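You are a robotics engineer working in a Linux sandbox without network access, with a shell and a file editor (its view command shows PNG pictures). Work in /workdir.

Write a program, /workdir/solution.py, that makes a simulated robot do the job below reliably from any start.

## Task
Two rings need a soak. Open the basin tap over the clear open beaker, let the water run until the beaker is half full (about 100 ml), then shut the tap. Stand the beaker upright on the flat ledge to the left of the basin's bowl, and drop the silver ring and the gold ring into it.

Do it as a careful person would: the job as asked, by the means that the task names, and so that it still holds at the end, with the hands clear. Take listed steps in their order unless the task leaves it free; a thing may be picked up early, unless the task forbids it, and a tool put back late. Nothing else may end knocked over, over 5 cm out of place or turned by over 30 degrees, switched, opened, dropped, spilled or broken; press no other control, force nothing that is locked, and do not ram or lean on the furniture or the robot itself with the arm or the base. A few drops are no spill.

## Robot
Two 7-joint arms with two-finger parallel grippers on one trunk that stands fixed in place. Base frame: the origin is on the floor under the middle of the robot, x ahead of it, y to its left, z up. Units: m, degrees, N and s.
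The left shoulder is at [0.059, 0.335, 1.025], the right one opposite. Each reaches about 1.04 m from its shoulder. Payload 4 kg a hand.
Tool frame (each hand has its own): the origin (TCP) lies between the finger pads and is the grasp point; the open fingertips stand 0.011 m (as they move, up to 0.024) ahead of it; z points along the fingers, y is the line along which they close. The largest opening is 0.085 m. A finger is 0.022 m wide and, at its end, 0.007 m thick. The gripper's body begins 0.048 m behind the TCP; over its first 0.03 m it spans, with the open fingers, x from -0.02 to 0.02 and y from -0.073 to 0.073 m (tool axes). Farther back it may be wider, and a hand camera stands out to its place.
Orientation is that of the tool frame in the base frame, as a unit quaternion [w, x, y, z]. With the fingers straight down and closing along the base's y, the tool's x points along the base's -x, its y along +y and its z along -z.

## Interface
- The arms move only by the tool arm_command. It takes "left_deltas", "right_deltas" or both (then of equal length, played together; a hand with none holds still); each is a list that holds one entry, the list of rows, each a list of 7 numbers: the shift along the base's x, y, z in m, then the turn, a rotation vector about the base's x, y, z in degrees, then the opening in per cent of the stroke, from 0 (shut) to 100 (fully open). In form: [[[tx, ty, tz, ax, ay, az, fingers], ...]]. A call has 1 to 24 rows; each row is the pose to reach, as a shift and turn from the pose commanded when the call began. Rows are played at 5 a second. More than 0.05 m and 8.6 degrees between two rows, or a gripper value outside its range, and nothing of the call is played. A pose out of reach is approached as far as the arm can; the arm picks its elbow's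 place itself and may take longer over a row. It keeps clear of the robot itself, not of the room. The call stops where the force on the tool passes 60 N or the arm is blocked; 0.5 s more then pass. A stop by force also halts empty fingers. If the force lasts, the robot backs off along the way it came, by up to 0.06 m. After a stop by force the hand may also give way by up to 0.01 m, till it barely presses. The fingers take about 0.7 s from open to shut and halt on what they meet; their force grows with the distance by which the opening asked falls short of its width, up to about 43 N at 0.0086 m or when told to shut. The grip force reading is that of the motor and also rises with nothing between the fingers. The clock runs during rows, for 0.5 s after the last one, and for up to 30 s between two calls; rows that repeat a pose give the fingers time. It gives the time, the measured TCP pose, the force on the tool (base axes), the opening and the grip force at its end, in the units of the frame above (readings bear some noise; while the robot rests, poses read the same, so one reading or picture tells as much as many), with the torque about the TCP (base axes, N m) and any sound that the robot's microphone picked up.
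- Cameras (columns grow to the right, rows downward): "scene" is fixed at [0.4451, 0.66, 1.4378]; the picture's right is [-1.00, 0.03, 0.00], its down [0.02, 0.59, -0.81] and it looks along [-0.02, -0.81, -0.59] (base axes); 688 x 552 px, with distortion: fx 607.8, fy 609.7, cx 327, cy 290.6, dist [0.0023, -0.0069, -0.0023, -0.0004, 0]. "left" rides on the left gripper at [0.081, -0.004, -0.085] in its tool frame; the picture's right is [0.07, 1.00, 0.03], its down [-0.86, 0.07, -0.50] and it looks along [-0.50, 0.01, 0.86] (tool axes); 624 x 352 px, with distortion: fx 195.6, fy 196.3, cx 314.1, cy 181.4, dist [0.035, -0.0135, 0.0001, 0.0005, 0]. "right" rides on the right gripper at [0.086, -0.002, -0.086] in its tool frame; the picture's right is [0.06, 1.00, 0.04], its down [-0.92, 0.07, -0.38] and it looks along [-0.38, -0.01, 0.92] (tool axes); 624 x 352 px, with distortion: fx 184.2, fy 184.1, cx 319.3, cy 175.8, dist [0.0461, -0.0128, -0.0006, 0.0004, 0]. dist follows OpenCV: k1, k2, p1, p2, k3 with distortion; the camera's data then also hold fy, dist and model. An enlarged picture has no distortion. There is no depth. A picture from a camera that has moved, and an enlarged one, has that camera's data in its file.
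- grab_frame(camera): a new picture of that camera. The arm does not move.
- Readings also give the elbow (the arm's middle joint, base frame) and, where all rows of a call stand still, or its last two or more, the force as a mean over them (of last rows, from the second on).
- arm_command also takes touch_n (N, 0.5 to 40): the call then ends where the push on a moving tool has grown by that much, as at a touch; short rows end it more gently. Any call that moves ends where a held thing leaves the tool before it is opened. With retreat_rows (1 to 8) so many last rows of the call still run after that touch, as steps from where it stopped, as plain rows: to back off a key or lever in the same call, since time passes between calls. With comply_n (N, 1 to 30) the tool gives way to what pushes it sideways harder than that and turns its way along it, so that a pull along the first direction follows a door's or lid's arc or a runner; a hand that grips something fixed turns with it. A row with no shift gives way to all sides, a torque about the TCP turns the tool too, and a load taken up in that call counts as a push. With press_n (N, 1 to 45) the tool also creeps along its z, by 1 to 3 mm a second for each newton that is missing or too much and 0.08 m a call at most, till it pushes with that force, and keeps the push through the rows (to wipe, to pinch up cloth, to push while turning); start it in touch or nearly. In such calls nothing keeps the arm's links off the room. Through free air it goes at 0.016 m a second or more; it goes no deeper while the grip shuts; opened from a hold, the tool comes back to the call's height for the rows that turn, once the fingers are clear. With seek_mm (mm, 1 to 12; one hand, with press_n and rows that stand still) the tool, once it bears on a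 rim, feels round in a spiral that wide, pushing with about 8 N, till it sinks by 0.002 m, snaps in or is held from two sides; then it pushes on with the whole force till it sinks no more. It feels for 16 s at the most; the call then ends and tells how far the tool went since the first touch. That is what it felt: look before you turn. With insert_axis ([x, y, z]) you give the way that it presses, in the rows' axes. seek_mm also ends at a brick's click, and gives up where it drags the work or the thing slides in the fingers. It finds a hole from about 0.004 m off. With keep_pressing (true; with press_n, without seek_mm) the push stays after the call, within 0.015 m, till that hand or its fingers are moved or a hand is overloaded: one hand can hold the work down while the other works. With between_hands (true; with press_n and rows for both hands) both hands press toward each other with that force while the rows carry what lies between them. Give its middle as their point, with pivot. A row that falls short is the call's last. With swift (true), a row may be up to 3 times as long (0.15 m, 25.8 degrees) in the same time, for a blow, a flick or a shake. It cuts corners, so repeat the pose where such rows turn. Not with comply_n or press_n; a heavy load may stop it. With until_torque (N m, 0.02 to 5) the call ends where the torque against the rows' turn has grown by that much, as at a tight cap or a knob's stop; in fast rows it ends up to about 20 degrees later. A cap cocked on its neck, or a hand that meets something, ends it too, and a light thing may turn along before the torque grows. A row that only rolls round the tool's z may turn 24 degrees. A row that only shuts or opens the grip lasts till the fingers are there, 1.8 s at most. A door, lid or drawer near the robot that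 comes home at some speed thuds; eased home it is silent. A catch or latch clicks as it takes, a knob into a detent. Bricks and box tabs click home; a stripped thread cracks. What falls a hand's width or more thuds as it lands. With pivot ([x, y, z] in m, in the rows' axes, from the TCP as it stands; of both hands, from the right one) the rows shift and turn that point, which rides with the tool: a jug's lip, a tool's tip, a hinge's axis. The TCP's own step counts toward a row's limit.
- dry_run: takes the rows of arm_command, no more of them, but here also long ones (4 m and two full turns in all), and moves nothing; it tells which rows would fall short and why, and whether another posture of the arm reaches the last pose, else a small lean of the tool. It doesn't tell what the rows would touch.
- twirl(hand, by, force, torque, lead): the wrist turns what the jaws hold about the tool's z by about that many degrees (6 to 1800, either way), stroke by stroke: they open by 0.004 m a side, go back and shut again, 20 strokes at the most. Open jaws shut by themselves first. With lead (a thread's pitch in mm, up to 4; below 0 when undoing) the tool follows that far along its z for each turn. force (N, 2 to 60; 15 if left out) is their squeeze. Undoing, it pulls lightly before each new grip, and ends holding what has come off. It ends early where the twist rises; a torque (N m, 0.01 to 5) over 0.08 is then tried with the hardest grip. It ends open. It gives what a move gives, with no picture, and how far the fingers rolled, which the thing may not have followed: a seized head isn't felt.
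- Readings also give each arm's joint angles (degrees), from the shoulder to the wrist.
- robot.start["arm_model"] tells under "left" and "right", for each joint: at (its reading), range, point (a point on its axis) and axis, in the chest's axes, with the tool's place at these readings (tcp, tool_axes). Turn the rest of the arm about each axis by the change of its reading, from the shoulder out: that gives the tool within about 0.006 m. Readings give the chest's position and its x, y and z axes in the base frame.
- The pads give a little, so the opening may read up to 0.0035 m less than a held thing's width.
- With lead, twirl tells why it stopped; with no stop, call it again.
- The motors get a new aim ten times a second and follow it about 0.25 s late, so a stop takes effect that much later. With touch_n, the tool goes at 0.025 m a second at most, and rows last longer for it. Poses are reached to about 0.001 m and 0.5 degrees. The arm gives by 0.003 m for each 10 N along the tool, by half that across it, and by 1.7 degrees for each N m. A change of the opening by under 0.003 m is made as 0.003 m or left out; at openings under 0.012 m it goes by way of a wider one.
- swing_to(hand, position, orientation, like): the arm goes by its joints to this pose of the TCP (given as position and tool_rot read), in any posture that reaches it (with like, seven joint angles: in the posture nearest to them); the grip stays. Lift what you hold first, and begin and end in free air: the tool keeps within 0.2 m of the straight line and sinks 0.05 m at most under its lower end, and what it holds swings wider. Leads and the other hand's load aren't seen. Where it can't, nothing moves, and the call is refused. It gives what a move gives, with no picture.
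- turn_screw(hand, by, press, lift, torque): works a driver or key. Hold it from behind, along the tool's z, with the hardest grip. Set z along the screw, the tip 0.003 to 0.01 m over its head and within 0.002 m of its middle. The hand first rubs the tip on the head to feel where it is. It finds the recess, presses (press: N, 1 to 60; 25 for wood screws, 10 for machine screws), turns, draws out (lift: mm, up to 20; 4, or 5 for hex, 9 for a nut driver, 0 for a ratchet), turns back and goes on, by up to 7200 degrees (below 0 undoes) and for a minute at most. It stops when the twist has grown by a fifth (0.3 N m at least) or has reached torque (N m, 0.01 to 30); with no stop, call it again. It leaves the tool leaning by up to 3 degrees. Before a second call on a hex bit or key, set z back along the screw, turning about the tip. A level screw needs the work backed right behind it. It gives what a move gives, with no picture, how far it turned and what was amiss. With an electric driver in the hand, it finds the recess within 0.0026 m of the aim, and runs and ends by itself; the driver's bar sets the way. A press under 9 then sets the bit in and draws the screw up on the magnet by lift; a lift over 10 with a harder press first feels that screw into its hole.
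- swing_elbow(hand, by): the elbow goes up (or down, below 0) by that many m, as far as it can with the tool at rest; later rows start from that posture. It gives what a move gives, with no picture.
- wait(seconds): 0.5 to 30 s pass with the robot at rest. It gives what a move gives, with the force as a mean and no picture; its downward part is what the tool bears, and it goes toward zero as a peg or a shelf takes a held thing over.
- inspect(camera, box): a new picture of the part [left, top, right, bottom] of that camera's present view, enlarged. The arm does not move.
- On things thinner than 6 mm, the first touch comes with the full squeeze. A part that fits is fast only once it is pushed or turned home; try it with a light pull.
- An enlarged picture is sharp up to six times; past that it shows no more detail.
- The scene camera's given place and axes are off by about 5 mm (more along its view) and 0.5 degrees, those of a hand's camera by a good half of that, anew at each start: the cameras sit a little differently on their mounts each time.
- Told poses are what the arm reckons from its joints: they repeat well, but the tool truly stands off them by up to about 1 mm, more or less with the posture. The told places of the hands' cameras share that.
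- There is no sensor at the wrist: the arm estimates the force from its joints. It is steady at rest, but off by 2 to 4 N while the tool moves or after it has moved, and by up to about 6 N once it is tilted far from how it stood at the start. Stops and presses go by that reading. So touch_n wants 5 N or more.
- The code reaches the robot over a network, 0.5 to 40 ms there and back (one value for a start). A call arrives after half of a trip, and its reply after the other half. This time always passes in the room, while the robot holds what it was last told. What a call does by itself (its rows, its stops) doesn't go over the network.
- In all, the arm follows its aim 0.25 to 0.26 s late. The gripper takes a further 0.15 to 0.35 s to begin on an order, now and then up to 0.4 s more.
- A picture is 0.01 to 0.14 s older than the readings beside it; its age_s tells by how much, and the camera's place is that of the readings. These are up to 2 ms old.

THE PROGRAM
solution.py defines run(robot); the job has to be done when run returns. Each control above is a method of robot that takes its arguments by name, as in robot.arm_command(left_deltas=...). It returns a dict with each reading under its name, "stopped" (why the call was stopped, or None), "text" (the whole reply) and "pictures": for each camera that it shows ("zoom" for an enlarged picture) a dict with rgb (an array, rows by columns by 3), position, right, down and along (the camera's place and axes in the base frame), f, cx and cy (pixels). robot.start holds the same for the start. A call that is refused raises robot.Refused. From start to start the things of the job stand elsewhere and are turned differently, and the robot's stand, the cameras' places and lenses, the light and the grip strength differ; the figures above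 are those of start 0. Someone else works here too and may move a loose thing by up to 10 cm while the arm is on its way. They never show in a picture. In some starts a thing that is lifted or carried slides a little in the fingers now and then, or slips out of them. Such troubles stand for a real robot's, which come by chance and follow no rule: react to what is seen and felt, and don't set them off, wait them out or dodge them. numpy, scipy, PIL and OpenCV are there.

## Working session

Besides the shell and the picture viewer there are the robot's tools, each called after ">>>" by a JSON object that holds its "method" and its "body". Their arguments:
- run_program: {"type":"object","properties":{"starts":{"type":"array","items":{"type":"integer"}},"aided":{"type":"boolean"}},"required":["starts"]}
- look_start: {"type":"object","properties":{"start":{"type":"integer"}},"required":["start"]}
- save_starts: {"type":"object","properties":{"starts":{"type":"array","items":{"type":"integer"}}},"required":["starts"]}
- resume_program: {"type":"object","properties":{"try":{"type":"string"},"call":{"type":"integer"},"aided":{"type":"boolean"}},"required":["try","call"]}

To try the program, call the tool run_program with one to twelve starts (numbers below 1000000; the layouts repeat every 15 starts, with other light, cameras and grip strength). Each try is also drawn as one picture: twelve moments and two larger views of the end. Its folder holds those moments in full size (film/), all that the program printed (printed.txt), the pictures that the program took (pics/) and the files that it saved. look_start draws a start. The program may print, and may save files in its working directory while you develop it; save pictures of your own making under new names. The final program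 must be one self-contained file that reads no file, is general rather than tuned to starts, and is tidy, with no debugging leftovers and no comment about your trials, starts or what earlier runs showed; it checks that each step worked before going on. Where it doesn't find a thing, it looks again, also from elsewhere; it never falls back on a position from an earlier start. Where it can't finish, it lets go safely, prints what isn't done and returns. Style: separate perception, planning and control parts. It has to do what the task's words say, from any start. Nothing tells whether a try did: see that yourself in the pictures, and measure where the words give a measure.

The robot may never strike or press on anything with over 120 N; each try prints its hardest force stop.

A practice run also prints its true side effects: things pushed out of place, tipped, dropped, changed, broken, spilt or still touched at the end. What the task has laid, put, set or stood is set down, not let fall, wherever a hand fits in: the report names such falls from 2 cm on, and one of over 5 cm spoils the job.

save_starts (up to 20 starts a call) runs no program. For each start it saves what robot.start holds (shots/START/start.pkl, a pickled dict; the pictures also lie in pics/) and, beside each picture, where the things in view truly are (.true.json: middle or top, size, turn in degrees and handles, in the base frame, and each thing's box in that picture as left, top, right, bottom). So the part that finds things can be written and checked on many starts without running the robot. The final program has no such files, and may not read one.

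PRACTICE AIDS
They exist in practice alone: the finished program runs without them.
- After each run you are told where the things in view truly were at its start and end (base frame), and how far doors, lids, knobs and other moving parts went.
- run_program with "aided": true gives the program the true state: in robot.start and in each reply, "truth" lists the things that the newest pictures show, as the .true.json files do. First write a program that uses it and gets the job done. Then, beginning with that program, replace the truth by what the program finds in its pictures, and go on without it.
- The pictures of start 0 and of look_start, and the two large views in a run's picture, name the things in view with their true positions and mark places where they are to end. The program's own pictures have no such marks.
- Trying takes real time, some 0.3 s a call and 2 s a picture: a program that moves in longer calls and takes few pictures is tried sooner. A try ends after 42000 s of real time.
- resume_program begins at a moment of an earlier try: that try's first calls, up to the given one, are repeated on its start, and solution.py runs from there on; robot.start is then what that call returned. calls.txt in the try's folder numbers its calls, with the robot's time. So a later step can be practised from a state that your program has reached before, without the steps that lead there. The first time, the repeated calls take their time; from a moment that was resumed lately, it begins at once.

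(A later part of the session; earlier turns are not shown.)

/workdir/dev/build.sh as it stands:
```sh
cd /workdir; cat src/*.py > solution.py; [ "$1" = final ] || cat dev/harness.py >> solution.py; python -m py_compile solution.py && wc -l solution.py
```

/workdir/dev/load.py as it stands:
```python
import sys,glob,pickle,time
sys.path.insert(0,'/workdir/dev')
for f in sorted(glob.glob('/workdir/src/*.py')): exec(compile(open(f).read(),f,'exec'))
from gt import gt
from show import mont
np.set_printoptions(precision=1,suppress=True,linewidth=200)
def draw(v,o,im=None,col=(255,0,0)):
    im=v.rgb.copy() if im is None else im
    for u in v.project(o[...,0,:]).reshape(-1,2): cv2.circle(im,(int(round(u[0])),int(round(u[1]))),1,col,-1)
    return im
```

```bash
cd /workdir && cat src/e_job.py; ls runs | tail -30
```

```text
# ----------------------------------------------------------------- the job

TRIES = 5
TRAVEL_HEIGHT, RING_CARRY_HEIGHT = 0.17, 0.125
BEAKER_SQUEEZE, RING_SQUEEZE, LEVER_SQUEEZE = 0.055, 0.016, 0.0
FIRST_LIFT, MOST_LIFT, SHUT_LIFT = 3.5, 12.0, -2.5
LEAST_FLOW, SHUTTING_SECONDS = 2.5, 0.9


class Job:
    def __init__(self, robot):
        self.robot = robot
        self.left, self.right = Hand(robot, "left"), Hand(robot, "right")
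        self.scene = None
        self.tap_views = []
        self.grip, self.leg = None, 0
        self.lever_lift = None
        self.ring_grasp = None
        self.water = 0.0
        self.to_do = {"fill": "half-filling the beaker", "stand": "standing it on the ledge",
                      **{metal: f"dropping in the {metal} ring" for metal in METALS}}

    def do(self):
        self.survey()
        self.fill_and_stand_beaker()
        for metal in METALS:
            self.drop_ring(metal)
        self.go(self.left, LEFT_REST)
        if not self.scene.on_ledge(self.locate_beaker()):
            self.fill_and_stand_beaker()

    def let_go(self):
        """Shut the tap and put down what the hands hold, as far as that can be done."""
        for step in (self.leave_tap, self.put_ring_back, self.set_beaker_down):
            try:
                step()
            except (Unfinished, self.robot.Refused) as trouble:
                print(f"While letting go: {trouble}.")

    # Finding things

    def survey(self):
        self.locate_basin()
        self.left.swing(self.scene.station("left", *LEFT_ENTRY), LEFT_POSTURE)
        self.right.swing(self.scene.station("right", *RIGHT_ENTRY), RIGHT_POSTURE)
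        for hand, lookouts in ((self.left, LEFT_LEDGE_LOOKOUTS), (self.right, RIGHT_LEDGE_LOOKOUTS)):
            hand.open(STROKE)
            hand.calibrate_camera()
            self.go(hand, lookouts[0])
            hand.calibrate_camera()
        self.locate_tap()
        self.go(self.right, RIGHT_LEDGE_LOOKOUTS[0])
        self.locate_tub()
        self.go(self.left, LEFT_REST)

    def go(self, hand, station):
        hand.move(self.scene.station(hand.side, *station))

    def locate_basin(self):
        views = [View(picture) for picture in self.robot.start["pictures"].values()]
        for _ in range(3):
            basin, score = find_basin(views)
            if score > BASIN_SEEN:
                self.scene = Scene(basin, self.robot.start["chest position"])
                return
            for hand in (self.left, self.right):
                hand.move(hand.pose.shifted(vec(0.03, 0, 0.04)))
            views = [self.left.look(), self.right.look(),
                     View(self.robot.grab_frame(camera="scene")["pictures"]["scene"])]
        raise Unfinished("the basin was not found")

    def look_at_tap(self, hand):
        self.tap_views.append(hand.look_at(self.scene.basin.to_world((-0.05, 0, 0.06)), 0.085))

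    def fit_tap(self):
        parameters, score = find_tap(self.tap_views, self.scene.parameters)
        if score > TAP_SEEN:
            self.scene.set_basin(parameters)
        return score > TAP_SEEN

    def locate_tap(self):
        for lookout in RIGHT_TAP_LOOKOUTS:
            self.go(self.right, lookout)
            self.look_at_tap(self.right)
            if len(self.tap_views) > 1 and self.fit_tap():
                return
        raise Unfinished("the tap was not found")

    def locate_tub(self):
        views = [self.left.look(), self.right.look()]
        foot, score = best_place(tub_score, views, self.scene.ledge(0.008))
        if score > TUB_SEEN:
            self.scene.things["tub"] = foot

    def locate_beaker(self):
        for lookout in RIGHT_LEDGE_LOOKOUTS:
            self.go(self.right, lookout)
            for radius in (0.12, 0.22):
                view = self.right.look_at(self.scene.basin.to_world((-0.17, 0.35, 0.03)), radius)
                foot, score = best_place(beaker_score, [view], self.scene.ledge(0.003))
                if score > BEAKER_SEEN:
                    self.scene.things["beaker"] = foot
                    return foot
        raise Unfinished("the beaker was not found standing on the ledge")

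    def note_rings(self):
        """Note the rings that the left camera sees on the ledge; returns their metals."""
        view = self.left.look_at(self.scene.basin.to_world((-0.16, 0.39, 0)), 0.15)
        places, found = self.scene.ledge(0.002), {}
        if "beaker" in self.scene.things:
            places = places[flat_distance(places, self.scene.things["beaker"]) > BEAKER_RIM_RADIUS]
        for _ in range(2):
            foot, score = best_place(ring_score, [view], places)
            if score > RING_SEEN:
                found.setdefault(ring_metal(view, foot), foot)
            places = places[flat_distance(places, foot) > 1.6 * RING_RADIUS]
        self.scene.things.update(found)
        return list(found)

    def locate_ring(self, metal):
        for lookout in LEFT_LEDGE_LOOKOUTS:
            self.go(self.left, lookout)
            if metal in self.note_rings():
                return
        raise Unfinished(f"the {metal} ring was not found on the ledge")

    def still_there(self, hand, name, score, enough):
        """Look closely at a thing: how far it is from its noted place, or None if it is gone."""
        noted, (radius, height) = self.scene.things[name], BODIES[name]
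        view = hand.look_at(noted + height / 2 * Z, radius + 0.045)
        foot, value = best_place(score, [view], places_near(noted, 0.015, 0.001))
        if value < enough:
            return None
        self.scene.things[name] = foot
        return foot - noted

    def close_in(self, hand, name, way, score, enough):
        """Follow a thing by eye along `way`; the corrected last pose, or None if it is gone."""
        drift = np.zeros(3)
        for pose, speed in zip(way[:-1], (BRISK, STEADY)):
            hand.move(pose.shifted(drift), speed)
            shift = self.still_there(hand, name, score, enough)
            if shift is None:
                return None
            drift += shift
        if np.linalg.norm(shift) > 0.002:
            hand.move(way[-2].shifted(drift), STEADY)
        return way[-1].shifted(drift)

    # The beaker

    def fill_and_stand_beaker(self):
        for _ in range(TRIES):
            try:
                foot, heading = self.take_beaker()
                self.carry_beaker(foot, heading, range(2))
                self.water = self.check_beaker() or 0.0
                if self.water < WANTED_ML - ML_TOLERANCE:
                    self.carry_beaker(foot, heading, range(2, 2 + len(WAY_TO_SPOUT)))
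                    self.fill_beaker()
                self.set_beaker_down()
            except Slipped:
                self.leave_tap()
                self.back_off_beaker()
                continue
            if self.scene.on_ledge(self.locate_beaker()):
                self.to_do.pop("stand", None)
                return
        raise Unfinished("the beaker could not be brought to stand on the ledge")

    def take_beaker(self):
        """Grip the standing beaker; returns its foot and the hand's heading."""
        for _ in range(TRIES):
            foot = self.locate_beaker()
            heading, _ = plan_beaker_heading(self.scene, foot)
            way = way_to_beaker(BeakerGrip.planned().tool_for(foot, heading))
            grasp = self.close_in(self.right, "beaker", way, beaker_score, BEAKER_SEEN)
            if grasp is not None and not self.right.feel(grasp):
                if self.right.grip(BEAKER_SQUEEZE, 2 * BEAKER_RIM_RADIUS + 0.003):
                    foot = self.scene.things.pop("beaker")
                    self.grip, self.leg = BeakerGrip(self.right.pose, foot), 0
                    return foot, heading
                self.right.open(STROKE)
            self.right.move(way[0], STEADY)
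        raise Unfinished("the beaker could not be gripped")

    def check_beaker(self):
        """See how the beaker sits in the hand; returns the water seen in it, or None."""
        tool = self.right.pose
        view = self.right.look_at(tool.p, 0.058)
        foot, axis, score = find_held_beaker(view, tool, *self.grip.beaker_at(tool))
        if score > HELD_BEAKER_SEEN:
            self.grip = BeakerGrip(tool, foot, axis)
        return water_seen(view, *self.grip.beaker_at(tool))

    def carry_beaker(self, foot, heading, legs):
        """Pass these poses of the way between `foot` and the spout, allowing for any slide."""
        for leg in legs:
            self.right.move(way_to_spout(self.scene, self.grip, foot, heading)[leg], STEADY)
            self.leg = leg
            self.check_beaker()

    def set_beaker_down(self):
        if not self.right.holding:
            return
        self.note_rings()
        foot, heading = plan_beaker_place(self.scene)
        self.carry_beaker(foot, heading, range(max(self.leg - 1, 1), -1, -1))
        standing = self.grip.tool_for(foot, heading)
        self.right.move(standing.shifted(0.008 * Z), SLOW)
        if not self.right.feel(standing.shifted(-0.012 * Z), CREEPING, force=6):
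            raise Unfinished("the beaker did not meet the ledge")
        self.back_off_beaker()

    def back_off_beaker(self):
        self.right.open(STROKE)
        for pose in way_to_beaker(self.right.pose)[-2::-1]:
            self.right.move(pose, STEADY)

    # The tap

    def fill_beaker(self):
        self.pinch_lever()
        for _ in range(TRIES):
            self.let_water_run()
            self.shut_tap()
            if self.water > WANTED_ML - ML_TOLERANCE:
                self.leave_tap()
                self.to_do.pop("fill", None)
                return
        raise Unfinished("the beaker does not fill")

    def pinch_lever(self):
        for _ in range(TRIES):
            self.left.move(plan_lever_grasp(self.scene)[0].backed(0.10))
            self.look_at_tap(self.left)
            self.fit_tap()
            grasp = plan_lever_grasp(self.scene)[0]
            self.left.open(LEVER_OPENING)
            self.left.move(grasp.backed(0.035), STEADY)
            if not self.left.feel(grasp) and self.left.grip(LEVER_SQUEEZE, LEVER_WIDTH + 0.005):
                self.lever_lift = 0.0
                return
            self.left.open(LEVER_OPENING)
        self.left.move(grasp.backed(0.10))
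        self.go(self.left, LEFT_REST)
        raise Unfinished("the tap's lever could not be gripped")

    def set_lever(self, lift):
        _, hinge, axis = plan_lever_grasp(self.scene)
        change, self.lever_lift = lift - self.lever_lift, lift
        self.left.turn_about(hinge, axis, change)

    def let_water_run(self):
        """Keep a thin stream running until the beaker is about to be half full.

        The water is gauged by eye, and by its weight while no surface can be made out.
        """
        self.set_lever(FIRST_LIFT)
        readings, load = [], None
        while True:
            last_load, load = load, -self.right.wait(0.5)[2]
            seen = self.check_beaker()
            if seen is not None:
                self.water = seen
            elif last_load is not None:
                self.water += (load - last_load) / NEWTON_PER_ML
            readings = readings[-4:] + [(self.right.time, self.water)]
            flow = np.polyfit(*zip(*readings), 1)[0] if len(readings) > 2 else LEAST_FLOW
            if self.water + flow * SHUTTING_SECONDS >= WANTED_ML:
                return
            if len(readings) > 3 and flow < LEAST_FLOW:
                if self.lever_lift >= MOST_LIFT:
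                    raise Unfinished("no water arrives in the beaker")
                self.set_lever(self.lever_lift + 1)
                readings, load = [], None

    def shut_tap(self):
        """Press the lever home, and harder if the water still rises."""
        for extra in (0, 1.5, 3):
            self.set_lever(SHUT_LIFT - extra)
            self.right.wait(1)
            before = self.check_beaker() or self.water
            self.right.wait(4)
            self.water = self.check_beaker() or before
            if self.water - before < 3:
                return
        raise Unfinished("the tap still runs")

    def leave_tap(self):
        if self.lever_lift is None:
            return
        if self.lever_lift > 0:
            self.shut_tap()
        self.lever_lift = None
        self.left.open(LEVER_OPENING)
        self.left.move(self.left.pose.backed(0.10), STEADY)
        self.left.open(STROKE)
        self.go(self.left, LEFT_REST)

    # The rings

    def drop_ring(self, metal):
        for _ in range(TRIES):
            try:
                arrived = self.release_ring_over_beaker(self.take_ring(metal))
            except Slipped:
                arrived = False
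            self.raise_left_hand(TRAVEL_HEIGHT)
            self.left.open(STROKE)
            if arrived:
                del self.to_do[metal]
                return
        raise Unfinished(f"the {metal} ring could not be brought into the beaker")

    def raise_left_hand(self, height):
        rise = height - self.scene.basin.to_local(self.left.pose.p)[2]
        self.left.move(self.left.pose.shifted(rise * Z), STEADY)

    def take_ring(self, metal):
        """Pick the ring off the ledge; returns its place in the tool frame."""
        for _ in range(TRIES):
            self.locate_ring(metal)
            if not self.scene.on_ledge(self.locate_beaker()) or beaker_in_the_way(self.scene, metal):
                self.go(self.left, LEFT_REST)
                self.fill_and_stand_beaker()
                self.locate_ring(metal)
            self.locate_tub()
            grasp, _ = plan_ring_grasp(self.scene, metal)
            way = [grasp.shifted(height * Z) for height in (0.14, 0.03, 0)]
            self.left.open(RING_OPENING)
            grasp = self.close_in(self.left, metal, way, ring_score, RING_SEEN)
            if grasp is not None and self.pinch_ring(grasp):
                return self.left.pose.to_local(self.scene.things.pop(metal))
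            self.raise_left_hand(TRAVEL_HEIGHT)
            self.left.open(STROKE)
        raise Unfinished(f"the {metal} ring could not be gripped")

    def pinch_ring(self, grasp):
        """Feel for the top at either side of the ring, then close just above it."""
        self.left.move(grasp.shifted(0.012 * Z), STEADY)
        self.left.feel(grasp.shifted(-0.006 * Z), CREEPING, force=6)
        if self.left.pose.p[2] > grasp.p[2] + RING_HEIGHT / 2:
            return False
        self.ring_grasp = self.left.pose.shifted(0.003 * Z)
        self.left.move(self.ring_grasp, SLOW)
        if self.left.grip(RING_SQUEEZE, 2 * RING_RADIUS + 0.004):
            return True
        self.left.open(RING_OPENING)
        return False

    def release_ring_over_beaker(self, ring_in_hand):
        """Let the ring go in the beaker's mouth; True if it is seen to arrive in the water."""
        self.raise_left_hand(RING_CARRY_HEIGHT)
        for _ in range(TRIES):
            foot = self.locate_beaker()
            above, inside = plan_ring_release(self.scene, self.left.pose, ring_in_hand)
            self.left.move(above, STEADY)
            before = self.right.look_at(foot + BEAKER_HEIGHT / 2 * Z, 0.075)
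            views = [before, self.left.look_at(foot + BEAKER_HEIGHT / 2 * Z, 0.075)]
            seen, score = best_place(beaker_score, views, places_near(foot, 0.012, 0.001))
            if score > HALF_HIDDEN_BEAKER_SEEN and not self.left.feel(inside.shifted(seen - foot)):
                self.left.open(RING_RELEASE_OPENING)
                self.left.move(above, SLOW)
                after = self.right.look_at(foot + BEAKER_HEIGHT / 2 * Z, 0.075)
                return water_changed(before, after, seen) > SPLASH_SEEN
        raise Unfinished("the ring could not be brought over the beaker")

    def put_ring_back(self):
        if self.left.holding and self.lever_lift is None:
            self.raise_left_hand(TRAVEL_HEIGHT)
            self.left.move(self.ring_grasp.shifted(0.14 * Z), STEADY)
            self.left.feel(self.ring_grasp)
            self.left.open(RING_OPENING)
            self.raise_left_hand(TRAVEL_HEIGHT)


def run(robot):
    job = Job(robot)
    try:
        job.do()
    except (Unfinished, robot.Refused) as trouble:
        job.let_go()
        print(f"Stopped: {trouble}. Not done: {', '.join(job.to_do.values()) or 'the last check'}.")
005_start0
006_start1
006_start11
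006_start12
006_start13
006_start19
006_start2
006_start3
006_start4
006_start5
006_start6
006_start7
006_start9
007_start0
008_start0
009_start0
009_start1
009_start2
009_start3
009_start4
009_start5
010_start10
010_start11
010_start12
010_start13
010_start14
010_start6
010_start7
010_start8
010_start9
```

```bash
cd /workdir && sh dev/build.sh && cat dev/an.py dev/lg.sh dev/last.py
```

```text
1280 solution.py
import sys,glob,re,numpy as np
np.set_printoptions(precision=2,suppress=True,linewidth=220)
for d in sorted(glob.glob(f'/workdir/runs/{sys.argv[1]}_start*'),key=lambda d:int(d.split('start')[1])):
    L=open(d+'/log.txt').read().split('\n');S={}
    for l in L:
        m=re.match(r'   > (best_place \w+|\w+) .*?([-\d.]+) cpu',l)
        if m:S.setdefault(m[1].split()[-1],[]).append(float(m[2]))
    r=np.array(S.get('ring_score',[0]));w=[];last=None;t=None
    for l in L:
        m=re.match(r'([\d.]+) \S*(let_water_run|_let|shut_tap) wait right .* F \[.*?, .*?, (.*?)\] w',l)
        if m:
            last=-float(m[3])/.00981;t=float(m[1])
            if m[2]=='_let' and not w:w.append((t,last,0))
        m=re.match(r'   > water_seen ([\d.]+)',l)
        if m and last is not None:w.append((t,last,float(m[1])));last=None
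    w=np.array(w);g=lambda k:round(min(S[k]),2) if k in S else None
    cal=f'W {w[-1,1]-w[0,1]:.0f}/{w[-1,2]:.0f} slope {np.median((np.diff(w[1:-1,1])/(np.diff(w[1:-1,2])+1e-9))):.2f} jump {np.abs(np.diff(w[:,1])-np.diff(w[:,2])).max():.0f}' if len(w)>4 else ''
    ev=[re.sub(r'\[.*\]','',l)[:130] for l in L if re.search('REFUSED|stopped|sound|thud|short',l) and 'changed by as much' not in l]
    print(d.split('_')[-1],'basin',g('find_basin'),'cam',g('camera_correction'),'tap',g('find_tap'),'tub',g('tub_score'),'bk',np.sort(S.get('beaker_score',[0]))[:3],'held',g('find_held_beaker'),'ring',r[r<1.05].max(initial=0).round(2),r[r>1.05].min(initial=9).round(2),'chg',np.round(S.get('water_changed',[]),2),cal,*ev)
sed -e 's/bring_beaker_to_spout/bring/; s/fill_beaker/fill/; s/ arm_//; s/\["[a-z]* joints allow.*//; s/ cpu .*//' /workdir/runs/$1/log.txt | cut -c1-330
exec(open('/workdir/dev/load.py').read())
ims=[];lab=[]
for d in sorted(glob.glob(f'/workdir/runs/{sys.argv[1]}_start*'),key=lambda d:int(d.split('start')[1])):
    P=pickle.load(open(d+'/pics.pkl','rb'));Q=[p for n,p in P if sys.argv[2] in n]
    if Q: ims.append(Q[-1]['rgb'][:,162:462]);lab.append(d.split('_')[-1])
mont(ims,6,labels=lab,scale=float(sys.argv[3]) if len(sys.argv)>3 else .8)
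```

>>> {"method": "run_program", "body": {"starts": [20,21,22,23,24,25,26,27], "aided": true}}

```text
start 20: the program ran to its end; ended at 229 s after 170 calls; force stops 0; side effects: none; picture: runs/011_start20/film.png
truly, at the start (base frame, m): refill beaker middle [0.581, 0.052, 0.865], turned -150.0 degrees; basin left ledge top [0.622, 0.111, 0.825], turned -95.0 degrees; silver ring middle [0.558, 0.183, 0.829], turned 109.0 degrees; gold ring middle [0.684, 0.183, 0.829], turned -144.0 degrees; black tub lid middle [0.758, 0.042, 0.941], turned -84.0 degrees; hanging caddy middle [0.829, 0.347, 1.208], turned -95.0 degrees; ribbed black tub middle [0.758, 0.042, 0.879], turned -84.0 degrees
truly, at the end (base frame, m): refill beaker middle [0.605, 0.091, 0.865], turned -130.0 degrees; basin left ledge top [0.622, 0.111, 0.825], turned -95.0 degrees; gold ring middle [0.592, 0.093, 0.838], turned -121.0 degrees; basin tap middle [0.725, -0.289, 0.93], turned to -0.0 degrees (shut 0.0, open 28.0); tooth mug middle [0.752, -0.147, 0.877], turned -61.0 degrees; basin tap heat control middle [0.755, -0.306, 0.911], turned to -23.3 degrees (shut -45.0, open 45.0); basin plug middle [0.734, -0.358, 0.836], turned -114.0 degrees; black tub lid middle [0.758, 0.042, 0.941], turned -84.0 degrees; ribbed black tub middle [0.758, 0.042, 0.879], turned -84.0 degrees; hanging caddy middle [0.829, 0.347, 1.208], turned -95.0 degrees; soap dispenser pump middle [0.704, -0.524, 0.987], slid to -0.0 (shut 0.0, open 0.013); soap dispenser middle [0.715, -0.528, 0.895], turned -113.0 degrees
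truly, parts that move: basin tap turns from 0 (shut) to 28 (open) degrees: -0 at the start, -0 to 2.9 on the way, -0 at the end; basin tap heat control turns from -45 (shut) to 45 (open) degrees: -24 at the start, -24 to -23.1 on the way, -23.3 at the end; soap dispenser pump slides from 0 (shut) to 13 (open) mm: -0 at the start, -0 to -0 on the way, -0 at the end
water 96.8 pics 66

start 21: the program ran to its end; ended at 223 s after 160 calls; force stops 0; side effects: none; picture: runs/011_start21/film.png
truly, at the start (base frame, m): refill beaker middle [0.613, 0.032, 0.867], turned -58.0 degrees; basin left ledge top [0.597, 0.11, 0.827], turned -94.0 degrees; silver ring middle [0.53, 0.168, 0.831], turned 10.0 degrees; gold ring middle [0.609, 0.195, 0.831], turned -86.0 degrees; hanging caddy middle [0.8, 0.35, 1.211], turned -94.0 degrees; black tub lid middle [0.745, 0.056, 0.943], turned -85.0 degrees
truly, at the end (base frame, m): refill beaker middle [0.592, 0.07, 0.867], turned -57.0 degrees; basin left ledge top [0.597, 0.11, 0.827], turned -94.0 degrees; gold ring middle [0.596, 0.068, 0.835], turned -72.0 degrees; basin tap middle [0.708, -0.287, 0.933], turned to 0.7 degrees (shut 0.0, open 28.0); tooth mug middle [0.736, -0.139, 0.88], turned -81.0 degrees; basin tap heat control middle [0.738, -0.303, 0.913], turned to -23.6 degrees (shut -45.0, open 45.0); basin plug middle [0.716, -0.357, 0.838], turned -54.0 degrees; black tub lid middle [0.745, 0.056, 0.943], turned -85.0 degrees; ribbed black tub middle [0.745, 0.056, 0.882], turned -85.0 degrees; soap dispenser middle [0.735, -0.47, 0.898], turned -149.0 degrees
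truly, parts that move: basin tap turns from 0 (shut) to 28 (open) degrees: -0 at the start, -0 to 3.8 on the way, 0.7 at the end; basin tap heat control turns from -45 (shut) to 45 (open) degrees: -24 at the start, -24 to -23.1 on the way, -23.6 at the end; soap dispenser pump slides from 0 (shut) to 13 (open) mm: -0 at the start, -0 to -0 on the way, -0 at the end
water 126.2 pics 61

start 22: the program ran to its end; ended at 212 s after 157 calls; force stops 0; side effects: none; picture: runs/011_start22/film.png
truly, at the start (base frame, m): refill beaker middle [0.53, 0.013, 0.865], turned 119.0 degrees; basin left ledge top [0.572, 0.12, 0.825], turned -93.0 degrees; silver ring middle [0.498, 0.099, 0.829], turned 106.0 degrees; gold ring middle [0.552, 0.154, 0.829], turned 65.0 degrees; black tub lid middle [0.703, -0.04, 0.941], turned -64.0 degrees; hanging caddy middle [0.772, 0.363, 1.208], turned -93.0 degrees; ribbed black tub middle [0.703, -0.04, 0.879], turned -64.0 degrees
truly, at the end (base frame, m): refill beaker middle [0.597, 0.058, 0.865], turned 99.0 degrees; basin left ledge top [0.572, 0.12, 0.825], turned -93.0 degrees; gold ring middle [0.604, 0.062, 0.839], turned 66.0 degrees; basin tap middle [0.69, -0.276, 0.93], turned to -0.0 degrees (shut 0.0, open 28.0); black tub lid middle [0.703, -0.04, 0.941], turned -64.0 degrees; ribbed black tub middle [0.703, -0.04, 0.879], turned -64.0 degrees; tooth mug middle [0.737, -0.203, 0.878], turned -94.0 degrees; basin tap heat control middle [0.721, -0.291, 0.911], turned to -23.7 degrees (shut -45.0, open 45.0); soap dispenser pump middle [0.723, -0.428, 0.987], slid to -0.0 (shut 0.0, open 0.013); hanging caddy middle [0.772, 0.363, 1.208], turned -93.0 degrees; soap dispenser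 middle [0.728, -0.438, 0.896], turned -152.0 degrees
truly, parts that move: basin tap turns from 0 (shut) to 28 (open) degrees: -0 at the start, -0 to 3.3 on the way, -0 at the end; basin tap heat control turns from -45 (shut) to 45 (open) degrees: -24 at the start, -24 to -23.7 on the way, -23.7 at the end; soap dispenser pump slides from 0 (shut) to 13 (open) mm: -0 at the start, -0 to -0 on the way, -0 at the end
water 103.5 pics 61

start 23: the program ran to its end; ended at 218 s after 169 calls; force stops 0; side effects: none; picture: runs/011_start23/film.png
truly, at the start (base frame, m): refill beaker middle [0.562, 0.086, 0.874], turned -171.0 degrees; basin left ledge top [0.585, 0.191, 0.834], turned -90.0 degrees; silver ring middle [0.531, 0.272, 0.838], turned -71.0 degrees; gold ring middle [0.576, 0.298, 0.838], turned 11.0 degrees; basin tap middle [0.726, -0.197, 0.939], turned to -0.0 degrees (shut 0.0, open 28.0); tooth mug middle [0.721, -0.053, 0.886], turned -120.0 degrees; black tub lid middle [0.722, 0.107, 0.95], turned -36.0 degrees; basin tap heat control middle [0.757, -0.211, 0.92], turned to -24.0 degrees (shut -45.0, open 45.0); ribbed black tub middle [0.722, 0.107, 0.888], turned -36.0 degrees; hanging caddy middle [0.769, 0.446, 1.217], turned -90.0 degrees; basin plug middle [0.745, -0.284, 0.845], turned -41.0 degrees; soap dispenser pump middle [0.747, -0.402, 0.996], slid to -0.0 (shut 0.0, open 0.013)
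truly, at the end (base frame, m): refill beaker middle [0.583, 0.167, 0.874], turned -168.0 degrees; basin left ledge top [0.585, 0.191, 0.834], turned -90.0 degrees; gold ring middle [0.583, 0.169, 0.85], turned 3.0 degrees; tooth mug middle [0.721, -0.053, 0.886], turned -120.0 degrees; basin tap middle [0.726, -0.197, 0.939], turned to -0.0 degrees (shut 0.0, open 28.0); basin tap heat control middle [0.757, -0.211, 0.92], turned to -23.8 degrees (shut -45.0, open 45.0); black tub lid middle [0.722, 0.107, 0.95], turned -36.0 degrees; ribbed black tub middle [0.722, 0.107, 0.888], turned -36.0 degrees; basin plug middle [0.745, -0.284, 0.845], turned -41.0 degrees; hanging caddy middle [0.769, 0.446, 1.217], turned -90.0 degrees; soap dispenser middle [0.752, -0.412, 0.904], turned -155.0 degrees
truly, parts that move: basin tap turns from 0 (shut) to 28 (open) degrees: -0 at the start, -0 to 2.6 on the way, -0 at the end; basin tap heat control turns from -45 (shut) to 45 (open) degrees: -24 at the start, -24 to -23.5 on the way, -23.8 at the end; soap dispenser pump slides from 0 (shut) to 13 (open) mm: -0 at the start, -0 to -0 on the way, -0 at the end
water 92.8 pics 67

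start 24: the program ran to its end; ended at 223 s after 162 calls; force stops 0; side effects: none; picture: runs/011_start24/film.png
truly, at the start (base frame, m): refill beaker middle [0.52, 0.127, 0.861], turned 21.0 degrees; basin left ledge top [0.523, 0.198, 0.821], turned -84.0 degrees; silver ring middle [0.473, 0.285, 0.825], turned -167.0 degrees; gold ring middle [0.526, 0.248, 0.825], turned -135.0 degrees; black tub lid middle [0.673, 0.179, 0.937], turned -39.0 degrees; basin tap middle [0.705, -0.173, 0.926], turned to -0.0 degrees (shut 0.0, open 28.0); ribbed black tub middle [0.673, 0.179, 0.875], turned -39.0 degrees; basin tap heat control middle [0.738, -0.183, 0.907], turned to -24.0 degrees (shut -45.0, open 45.0); hanging caddy middle [0.68, 0.471, 1.204], turned -84.0 degrees; tooth mug middle [0.739, -0.091, 0.873], turned -29.0 degrees; soap dispenser pump middle [0.735, -0.399, 0.983], slid to -0.0 (shut 0.0, open 0.013); basin plug middle [0.74, -0.252, 0.832], turned -48.0 degrees
truly, at the end (base frame, m): refill beaker middle [0.529, 0.159, 0.861], turned 26.0 degrees; basin left ledge top [0.523, 0.198, 0.821], turned -84.0 degrees; gold ring middle [0.524, 0.166, 0.836], turned -172.0 degrees; basin tap middle [0.705, -0.173, 0.926], turned to -0.0 degrees (shut 0.0, open 28.0); tooth mug middle [0.739, -0.091, 0.873], turned -29.0 degrees; basin tap heat control middle [0.738, -0.183, 0.907], turned to -23.5 degrees (shut -45.0, open 45.0); black tub lid middle [0.673, 0.179, 0.937], turned -39.0 degrees; basin plug middle [0.74, -0.252, 0.832], turned -48.0 degrees; ribbed black tub middle [0.673, 0.179, 0.875], turned -39.0 degrees; hanging caddy middle [0.68, 0.471, 1.204], turned -84.0 degrees; soap dispenser pump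 middle [0.735, -0.399, 0.983], slid to -0.0 (shut 0.0, open 0.013); soap dispenser middle [0.74, -0.41, 0.891], turned -157.0 degrees
truly, parts that move: basin tap turns from 0 (shut) to 28 (open) degrees: -0 at the start, -0 to 2.8 on the way, -0 at the end; basin tap heat control turns from -45 (shut) to 45 (open) degrees: -24 at the start, -24 to -23.5 on the way, -23.5 at the end; soap dispenser pump slides from 0 (shut) to 13 (open) mm: -0 at the start, -0 to -0 on the way, -0 at the end
water 101.5 pics 64

start 25: the program ran to its end; ended at 215 s after 159 calls; force stops 0; side effects: none; picture: runs/011_start25/film.png
truly, at the start (base frame, m): refill beaker middle [0.584, 0.075, 0.876], turned -148.0 degrees; basin left ledge top [0.583, 0.163, 0.836], turned -94.0 degrees; silver ring middle [0.572, 0.248, 0.84], turned 84.0 degrees; gold ring middle [0.635, 0.263, 0.84], turned 41.0 degrees; basin tap middle [0.699, -0.233, 0.941], turned to -0.0 degrees (shut 0.0, open 28.0); black tub lid middle [0.709, 0.05, 0.952], turned -137.0 degrees; basin tap heat control middle [0.73, -0.249, 0.922], turned to -24.0 degrees (shut -45.0, open 45.0); tooth mug middle [0.748, -0.14, 0.888], turned -114.0 degrees; ribbed black tub middle [0.709, 0.05, 0.89], turned -137.0 degrees; basin plug middle [0.705, -0.304, 0.847], turned -63.0 degrees; soap dispenser pump middle [0.725, -0.429, 0.998], slid to -0.0 (shut 0.0, open 0.013)
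truly, at the end (base frame, m): refill beaker middle [0.583, 0.143, 0.876], turned -128.0 degrees; basin left ledge top [0.583, 0.163, 0.836], turned -94.0 degrees; gold ring middle [0.579, 0.155, 0.851], turned 38.0 degrees; basin tap middle [0.699, -0.233, 0.941], turned to -0.0 degrees (shut 0.0, open 28.0); tooth mug middle [0.748, -0.14, 0.888], turned -114.0 degrees; black tub lid middle [0.709, 0.05, 0.952], turned -137.0 degrees; basin tap heat control middle [0.73, -0.249, 0.922], turned to -24.4 degrees (shut -45.0, open 45.0); ribbed black tub middle [0.709, 0.05, 0.89], turned -137.0 degrees; basin plug middle [0.705, -0.304, 0.847], turned -63.0 degrees; hanging caddy middle [0.783, 0.406, 1.219], turned -94.0 degrees; soap dispenser pump middle [0.725, -0.429, 0.998], slid to -0.0 (shut 0.0, open 0.013); soap dispenser middle [0.727, -0.44, 0.906], turned -170.0 degrees
truly, parts that move: basin tap turns from 0 (shut) to 28 (open) degrees: -0 at the start, -0 to 3 on the way, -0 at the end; basin tap heat control turns from -45 (shut) to 45 (open) degrees: -24 at the start, -24.4 to -24 on the way, -24.4 at the end; soap dispenser pump slides from 0 (shut) to 13 (open) mm: -0 at the start, -0 to -0 on the way, -0 at the end
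water 98.8 pics 62

start 26: the program ran to its end; ended at 214 s after 158 calls; force stops 0; side effects: none; picture: runs/011_start26/film.png
truly, at the start (base frame, m): refill beaker middle [0.626, 0.125, 0.875], turned -104.0 degrees; basin left ledge top [0.592, 0.147, 0.835], turned -97.0 degrees; silver ring middle [0.603, 0.255, 0.839], turned -89.0 degrees; gold ring middle [0.648, 0.222, 0.839], turned -72.0 degrees; basin tap middle [0.688, -0.255, 0.94], turned to -0.0 degrees (shut 0.0, open 28.0)
truly, at the end (base frame, m): refill beaker middle [0.587, 0.126, 0.875], turned -95.0 degrees; basin left ledge top [0.592, 0.147, 0.835], turned -97.0 degrees; gold ring middle [0.593, 0.133, 0.85], turned -14.0 degrees; basin tap middle [0.688, -0.255, 0.94], turned to -0.0 degrees (shut 0.0, open 28.0); tooth mug middle [0.745, -0.12, 0.887], turned -84.0 degrees; basin tap heat control middle [0.717, -0.272, 0.921], turned to -24.4 degrees (shut -45.0, open 45.0); black tub lid middle [0.741, 0.037, 0.951], turned -77.0 degrees; ribbed black tub middle [0.741, 0.037, 0.889], turned -77.0 degrees; basin plug middle [0.708, -0.334, 0.846], turned -106.0 degrees; soap dispenser pump middle [0.655, -0.447, 0.997], slid to -0.0 (shut 0.0, open 0.013); hanging caddy middle [0.805, 0.379, 1.218], turned -97.0 degrees; soap dispenser middle [0.654, -0.458, 0.905], turned 174.0 degrees
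truly, parts that move: basin tap turns from 0 (shut) to 28 (open) degrees: -0 at the start, -0 to 3.2 on the way, -0 at the end; basin tap heat control turns from -45 (shut) to 45 (open) degrees: -24 at the start, -24.7 to -24 on the way, -24.4 at the end; soap dispenser pump slides from 0 (shut) to 13 (open) mm: -0 at the start, -0 to -0 on the way, -0 at the end
water 102.8 pics 61

start 27: the program ran to its end; ended at 209 s after 154 calls; force stops 0; side effects: none; picture: runs/011_start27/film.png
truly, at the start (base frame, m): refill beaker middle [0.546, 0.13, 0.86], turned 75.0 degrees; basin left ledge top [0.581, 0.233, 0.82], turned -86.0 degrees; silver ring middle [0.508, 0.294, 0.824], turned 157.0 degrees; gold ring middle [0.65, 0.279, 0.824], turned -41.0 degrees; black tub lid middle [0.733, 0.116, 0.936], turned -53.0 degrees; ribbed black tub middle [0.733, 0.116, 0.874], turned -53.0 degrees; hanging caddy middle [0.746, 0.501, 1.203], turned -86.0 degrees
truly, at the end (base frame, m): refill beaker middle [0.57, 0.193, 0.86], turned 75.0 degrees; basin left ledge top [0.581, 0.233, 0.82], turned -86.0 degrees; gold ring middle [0.56, 0.199, 0.833], turned -18.0 degrees; basin tap middle [0.751, -0.143, 0.925], turned to -0.0 degrees (shut 0.0, open 28.0); black tub lid middle [0.733, 0.116, 0.936], turned -53.0 degrees; tooth mug middle [0.787, -0.049, 0.873], turned -82.0 degrees; ribbed black tub middle [0.733, 0.116, 0.874], turned -53.0 degrees; basin tap heat control middle [0.783, -0.154, 0.906], turned to -24.2 degrees (shut -45.0, open 45.0); basin plug middle [0.769, -0.214, 0.831], turned -95.0 degrees; hanging caddy middle [0.746, 0.501, 1.203], turned -86.0 degrees; soap dispenser pump middle [0.752, -0.345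, 0.982], slid to -0.0 (shut 0.0, open 0.013); soap dispenser middle [0.758, -0.354, 0.891], turned -149.0 degrees
truly, parts that move: basin tap turns from 0 (shut) to 28 (open) degrees: -0 at the start, -0 to 3.3 on the way, -0 at the end; basin tap heat control turns from -45 (shut) to 45 (open) degrees: -24 at the start, -24.3 to -24 on the way, -24.2 at the end; soap dispenser pump slides from 0 (shut) to 13 (open) mm: -0 at the start, -0 to -0 on the way, -0 at the end
water 100.1 pics 60
```

```bash
cd /workdir && python dev/an.py 011; sh dev/lg.sh 011_start21 | sed -n '/pinch_lever/,/set_beaker_down/p' | grep -v "PIC\|find_held" | sed 's/do.fill_and_stand_beaker.//' | cut -c1-220
```

```text
start20 basin 1.01 cam 0.6 tap 0.4 tub 1.11 bk [0.05 0.69 0.72] held 0.39 ring 0.61 1.14 chg [0.08 0.22] W 80/97 slope 0.97 jump 15
start21 basin 0.97 cam 0.68 tap 0.43 tub 1.09 bk [0.06 0.61 0.64] held 0.45 ring 0.8 1.1 chg [0.11 0.14] W 157/126 slope 0.93 jump 50
start22 basin 0.98 cam 0.67 tap 0.45 tub 0.97 bk [0.66 0.67 0.84] held 0.46 ring 0.71 1.21 chg [0.08 0.28] W 122/103 slope 1.02 jump 13
start23 basin 1.15 cam 0.65 tap 0.43 tub 1.11 bk [0.56 0.6  0.75] held 0.45 ring 0.52 1.32 chg [0.09 0.28] W 116/93 slope 0.85 jump 27
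start24 basin 0.89 cam 0.59 tap 0.44 tub 1.06 bk [0.56 0.62 0.67] held 0.44 ring 0.69 1.26 chg [0.26 0.37] W 136/101 slope 1.02 jump 35
start25 basin 1.29 cam 0.58 tap 0.46 tub 1.25 bk [0.64 0.69 0.8 ] held 0.47 ring 0.51 1.17 chg [0.07 0.31] W 96/99 slope 1.02 jump 14
start26 basin 0.93 cam 0.64 tap 0.4 tub 0.95 bk [0.61 0.63 0.71] held 0.41 ring 0.58 1.12 chg [0.07 0.25] W 131/103 slope 0.96 jump 33
start27 basin 1.12 cam 0.62 tap 0.46 tub 1.06 bk [0.67 0.71 0.73] held 0.48 ring 0.51 1.25 chg [0.06 0.21] W 166/100 slope 0.94 jump 67
73.4 fill/pinch_lever left [0.6141, -0.239, 1.0185] F [-0.3, 0.3, -0.9] w 0.0851 0.1 [ 50  46  -4  56  26  44 -38]   
   > find_tap [  0.7384  -0.3018   0.8273  -3.9035 -22.8877] 0.4292
76.6 fill/pinch_lever left [0.6142, -0.2387, 1.0191] F [-0.86, -0.39, -1.03] w 0.0484 0.1 [ 50  46  -4  56  26  44 -38]   
78.5 fill/pinch_lever left [0.6518, -0.2579, 0.9689] F [-0.1, 1.2, -3.1] w 0.0484 0.1 [ 49  54  -3  48  26  42 -37]   
80.4 fill/pinch_lever left [0.6709, -0.2679, 0.9422] F [-1.0, 1.1, -1.7] w 0.0484 0.0 [ 48  59  -4  43  26  43 -36]   
81.9 fill/pinch_lever left [0.6699, -0.2684, 0.9418] F [-0.95, 0.12, -2.23] w 0.0241 35.9 [ 48  59  -4  42  25  44 -35]   
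84.4 fill/_let wait right [0.6263, -0.2939, 0.8217] F [-3.15, 1.26, 2.05] w 0.0596 20.9 [-16  61  14 115  68 -81  -9] ('LF', [-1.78, -1.05, -2.27])  
85.5 fill/_let/let_water_run/set_lever left [0.6709, -0.269, 0.947] F [-1.2, -3.6, -5.9] w 0.0241 36.1 [ 47  62  -7  33  23  53 -30]   
86.5 fill/_let/let_water_run wait right [0.6264, -0.294, 0.8216] F [-3.25, 1.33, 2.0] w 0.0596 20.8 [-16  61  14 115  68 -81  -9] ('LF', [-1.16, -3.63, -6.15])  
   > water_seen 9.345000000000008
87.8 fill/_let/let_water_run wait right [0.6264, -0.294, 0.8216] F [-3.21, 1.29, 1.95] w 0.0596 20.8 [-16  61  14 115  68 -81  -9] ('LF', [-1.19, -3.62, -6.16])  
   > water_seen 20.025000000000016
89.0 fill/_let/let_water_run wait right [0.6264, -0.294, 0.8216] F [-3.24, 1.3, 1.86] w 0.0596 21.6 [-16  61  14 115  68 -81  -9] ('LF', [-1.21, -3.6, -6.14])  
   > water_seen 30.037500000000026
90.3 fill/_let/let_water_run wait right [0.6264, -0.294, 0.8216] F [-3.22, 1.25, 1.79] w 0.0596 21.9 [-16  61  14 115  68 -81  -9] ('LF', [-1.24, -3.58, -6.13])  
   > water_seen 40.71750000000004
91.5 fill/_let/let_water_run wait right [0.6264, -0.294, 0.8216] F [-3.22, 1.25, 1.68] w 0.0596 22.0 [-16  61  14 115  68 -81  -9] ('LF', [-1.25, -3.58, -6.11])  
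   > water_seen 51.39750000000004
92.8 fill/_let/let_water_run wait right [0.6264, -0.294, 0.8216] F [-3.22, 1.24, 1.58] w 0.0596 22.0 [-16  61  14 115  68 -81  -9] ('LF', [-1.26, -3.58, -6.11])  
   > water_seen 60.74250000000006
94.0 fill/_let/let_water_run wait right [0.6264, -0.294, 0.8215] F [-3.21, 1.25, 1.48] w 0.0596 22.3 [-16  61  14 115  68 -81  -9] ('LF', [-1.28, -3.58, -6.11])  
   > water_seen 70.08750000000006
95.3 fill/_let/let_water_run wait right [0.6264, -0.294, 0.8215] F [-3.2, 1.26, 1.37] w 0.0596 21.9 [-16  61  14 115  68 -81  -9] ('LF', [-1.29, -3.57, -6.13])  
   > water_seen 80.76750000000007
96.5 fill/_let/let_water_run wait right [0.6264, -0.2939, 0.8215] F [-3.2, 1.24, 1.3] w 0.0596 21.8 [-16  61  14 115  68 -81  -9] ('LF', [-1.3, -3.57, -6.11])  
   > water_seen 90.11250000000008
97.8 fill/_let/let_water_run wait right [0.6264, -0.294, 0.8215] F [-3.16, 1.22, 1.24] w 0.0596 22.5 [-16  61  14 115  68 -81  -9] ('LF', [-1.31, -3.57, -6.1])  
   > water_seen 100.12500000000009
99.5 fill/shut_tap/set_lever left [0.6697, -0.2684, 0.9429] F [-5.3, -0.3, -1.5] w 0.0241 35.4 [ 49  57  -2  48  27  38 -39]   
101.0 fill/shut_tap wait right [0.6262, -0.2938, 0.8216] F [-3.04, 0.29, 0.59] w 0.0596 22.5 [-16  61  14 115  68 -81  -9] ('LF', [-5.28, -0.52, -1.52])  
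   > water_seen 116.14500000000011
105.7 fill/shut_tap wait right [0.6262, -0.2939, 0.8216] F [-3.03, 0.3, 0.51] w 0.0596 22.8 [-16  61  14 115  68 -81  -9] ('LF', [-5.34, -0.46, -1.54])  
   > water_seen 124.8225000000001
106.7 fill/shut_tap/set_lever left [0.6692, -0.2685, 0.9406] F [-3.3, -1.5, -2.3] w 0.0241 36.2 [ 50  57   0  50  28  34 -41]   
108.2 fill/shut_tap wait right [0.6263, -0.2938, 0.8215] F [-3.02, 0.21, 0.57] w 0.0596 22.6 [-16  61  14 115  68 -81  -9] ('LF', [-3.07, -1.54, -2.22])  
   > water_seen 126.15750000000011
113.0 fill/shut_tap wait right [0.6263, -0.2938, 0.8215] F [-3.03, 0.2, 0.51] w 0.0596 22.8 [-16  61  14 115  68 -81  -9] ('LF', [-2.93, -1.69, -2.11])  
   > water_seen 126.15750000000011
114.7 fill/leave_tap left [0.6698, -0.2669, 0.9368] F [-1.54, 0.17, -1.68] w 0.0484 0.1 [ 50  57   0  51  28  34 -41]   
117.2 fill/leave_tap left [0.6079, -0.2361, 1.0085] F [-0.8, 0.4, -1.9] w 0.0484 0.0 [ 54  44   2  64  29  35 -44]   
119.0 fill/leave_tap left [0.6081, -0.2361, 1.0088] F [-1.04, 0.56, -1.98] w 0.0851 0.2 [ 54  44   2  64  29  35 -44]   
122.9 fill/leave_tap/go left [0.5074, 0.1351, 1.1474] F [-1.4, 0.1, -1.2] w 0.0851 0.1 [ 33   7   3  86  12  65 -29]   
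```

```bash
cd /workdir && sh dev/lg.sh 011_start23 | sed -n '/pinch_lever/,/set_beaker_down/p' | grep -v "PIC\|find_held" | sed 's/do.fill_and_stand_beaker.//' | cut -c1-220
```

```text
65.6 fill/pinch_lever left [0.629, -0.1571, 1.0262] F [-0.2, -0.5, 0.3] w 0.0853 0.1 [ 47  38   1  69  24  38 -38]   
   > find_tap [  0.7578  -0.2099   0.8339   0.1088 -23.2948] 0.4323
68.7 fill/pinch_lever left [0.6287, -0.1569, 1.0254] F [-0.31, -0.7, 0.53] w 0.0485 0.0 [ 47  38   1  69  24  37 -38]   
70.7 fill/pinch_lever left [0.6685, -0.1709, 0.976] F [-0.3, -0.8, 0.0] w 0.0485 0.1 [ 45  46   1  63  23  35 -36]   
72.6 fill/pinch_lever left [0.6884, -0.1804, 0.949] F [-1.6, -0.5, 0.6] w 0.0485 0.0 [ 44  51   1  59  23  34 -36]   
74.3 fill/pinch_lever left [0.6883, -0.1805, 0.95] F [-1.49, -0.62, 0.54] w 0.024 31.3 [ 44  50   1  59  23  35 -36]   
76.8 fill/_let wait right [0.6439, -0.2122, 0.836] F [0.44, 2.85, -0.53] w 0.0628 25.4 [  5  60  27 114  60 -86 -19] ('LF', [-1.62, -1.23, 0.6])  
77.9 fill/_let/let_water_run/set_lever left [0.6891, -0.1814, 0.9538] F [0.2, -1.7, -2.3] w 0.024 32.2 [ 43  52  -2  52  20  43 -32]   
78.9 fill/_let/let_water_run wait right [0.644, -0.2122, 0.8359] F [0.49, 2.85, -0.54] w 0.0628 24.9 [  5  60  27 114  60 -86 -19] ('LF', [-0.63, -1.0, -2.19])  
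   > water_seen None
80.2 fill/_let/let_water_run wait right [0.644, -0.2122, 0.8359] F [0.51, 2.86, -0.6] w 0.0628 24.4 [  5  60  27 114  60 -86 -19] ('LF', [-0.91, 0.1, -2.0])  
   > water_seen 2.0025000000000017
81.4 fill/_let/let_water_run wait right [0.644, -0.2122, 0.8359] F [0.52, 2.89, -0.64] w 0.0628 25.1 [  5  60  27 114  60 -86 -19] ('LF', [-0.8, 0.24, -1.85])  
   > water_seen 7.3425000000000065
82.7 fill/_let/let_water_run wait right [0.644, -0.2122, 0.8359] F [0.52, 2.91, -0.65] w 0.0628 24.7 [  5  60  27 114  60 -86 -19] ('LF', [-0.71, 0.24, -1.7])  
   > water_seen 12.015000000000011
83.9 fill/_let/let_water_run wait right [0.644, -0.2122, 0.8359] F [0.51, 2.89, -0.65] w 0.0628 24.9 [  5  60  27 114  60 -86 -19] ('LF', [-0.67, 0.23, -1.57])  
   > water_seen 18.022500000000015
85.2 fill/_let/let_water_run wait right [0.644, -0.2122, 0.8359] F [0.53, 2.91, -0.7] w 0.0628 25.8 [  5  60  27 114  60 -86 -19] ('LF', [-0.67, 0.25, -1.47])  
   > water_seen 24.030000000000022
86.5 fill/_let/let_water_run wait right [0.644, -0.2122, 0.8359] F [0.53, 2.89, -0.75] w 0.0628 25.2 [  5  60  27 114  60 -86 -19] ('LF', [-0.62, 0.25, -1.4])  
   > water_seen 30.037500000000026
87.7 fill/_let/let_water_run wait right [0.644, -0.2122, 0.8359] F [0.55, 2.88, -0.78] w 0.0628 25.6 [  5  60  27 114  60 -86 -19] ('LF', [-0.57, 0.21, -1.28])  
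   > water_seen 34.71000000000003
88.9 fill/_let/let_water_run wait right [0.644, -0.2122, 0.8359] F [0.52, 2.87, -0.85] w 0.0628 25.1 [  5  60  27 114  60 -86 -19] ('LF', [-0.56, 0.24, -1.2])  
   > water_seen 40.05000000000003
90.2 fill/_let/let_water_run wait right [0.644, -0.2122, 0.8359] F [0.53, 2.89, -0.89] w 0.0628 26.1 [  5  60  27 114  60 -86 -19] ('LF', [-0.54, 0.22, -1.12])  
   > water_seen 46.725000000000044
91.5 fill/_let/let_water_run wait right [0.644, -0.2122, 0.8358] F [0.55, 2.91, -0.94] w 0.0628 25.7 [  5  60  27 114  60 -86 -19] ('LF', [-0.52, 0.24, -1.04])  
   > water_seen 52.06500000000005
92.8 fill/_let/let_water_run wait right [0.644, -0.2121, 0.8358] F [0.55, 2.93, -0.97] w 0.0628 25.0 [  5  60  27 114  60 -86 -19] ('LF', [-0.49, 0.22, -0.98])  
   > water_seen 57.40500000000005
94.1 fill/_let/let_water_run wait right [0.644, -0.2121, 0.8358] F [0.54, 2.95, -1.06] w 0.0628 25.9 [  5  60  27 114  60 -86 -19] ('LF', [-0.52, 0.21, -0.94])  
   > water_seen 62.745000000000054
95.3 fill/_let/let_water_run wait right [0.644, -0.2121, 0.8358] F [0.53, 2.93, -1.16] w 0.0628 25.8 [  5  60  27 114  60 -86 -19] ('LF', [-0.53, 0.23, -0.91])  
   > water_seen 68.08500000000006
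96.6 fill/_let/let_water_run wait right [0.644, -0.2121, 0.8358] F [0.53, 2.92, -1.2] w 0.0628 26.4 [  5  60  27 114  60 -86 -19] ('LF', [-0.55, 0.26, -0.84])  
   > water_seen 74.09250000000007
97.8 fill/_let/let_water_run wait right [0.644, -0.2121, 0.8358] F [0.54, 2.93, -1.25] w 0.0628 26.2 [  5  60  27 114  60 -86 -19] ('LF', [-0.55, 0.25, -0.79])  
   > water_seen 79.43250000000008
99.1 fill/_let/let_water_run wait right [0.644, -0.2121, 0.8358] F [0.58, 2.93, -1.31] w 0.0628 25.8 [  5  60  27 114  60 -86 -19] ('LF', [-0.55, 0.24, -0.77])  
   > water_seen 84.77250000000008
100.3 fill/_let/let_water_run wait right [0.644, -0.2121, 0.8358] F [0.56, 2.96, -1.32] w 0.0628 25.5 [  5  60  27 114  60 -86 -19] ('LF', [-0.55, 0.24, -0.74])  
   > water_seen 89.44500000000008
101.6 fill/_let/let_water_run wait right [0.644, -0.2121, 0.8358] F [0.54, 2.95, -1.42] w 0.0628 25.6 [  5  60  27 114  60 -86 -19] ('LF', [-0.53, 0.22, -0.74])  
   > water_seen 95.45250000000009
102.8 fill/_let/let_water_run wait right [0.644, -0.2121, 0.8357] F [0.54, 2.94, -1.48] w 0.0628 25.9 [  5  60  27 114  60 -86 -19] ('LF', [-0.49, 0.23, -0.72])  
   > water_seen 100.12500000000009
104.4 fill/shut_tap/set_lever left [0.6878, -0.1804, 0.9489] F [0.2, -1.4, 2.4] w 0.024 32.6 [ 46  49   4  64  24  29 -39]   
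105.9 fill/shut_tap wait right [0.6439, -0.2122, 0.8358] F [0.87, 3.05, -1.67] w 0.0628 25.9 [  5  60  27 114  60 -86 -19] ('LF', [-0.44, -1.07, 3.69])  
   > water_seen 92.78250000000008
110.7 fill/shut_tap wait right [0.6439, -0.2122, 0.8358] F [0.89, 3.03, -1.67] w 0.0628 26.7 [  5  60  27 114  60 -86 -19] ('LF', [-0.3, -1.23, 3.96])  
   > water_seen 92.78250000000008
112.4 fill/leave_tap left [0.6878, -0.1803, 0.9457] F [-0.77, -0.04, 1.54] w 0.0485 0.0 [ 46  50   3  63  24  30 -38]   
114.9 fill/leave_tap left [0.6261, -0.1537, 1.0197] F [-0.1, -0.4, 0.6] w 0.0485 0.1 [ 49  37   4  73  24  32 -40]   
116.6 fill/leave_tap left [0.6262, -0.1537, 1.0199] F [-0.17, -0.39, 0.38] w 0.0853 0.1 [ 49  37   4  73  24  32 -40]   
120.5 fill/leave_tap/go left [0.497, 0.2102, 1.1537] F [-1.0, -1.0, -0.6] w 0.0853 0.1 [ 29   2   8  91  10  64 -24]   
```

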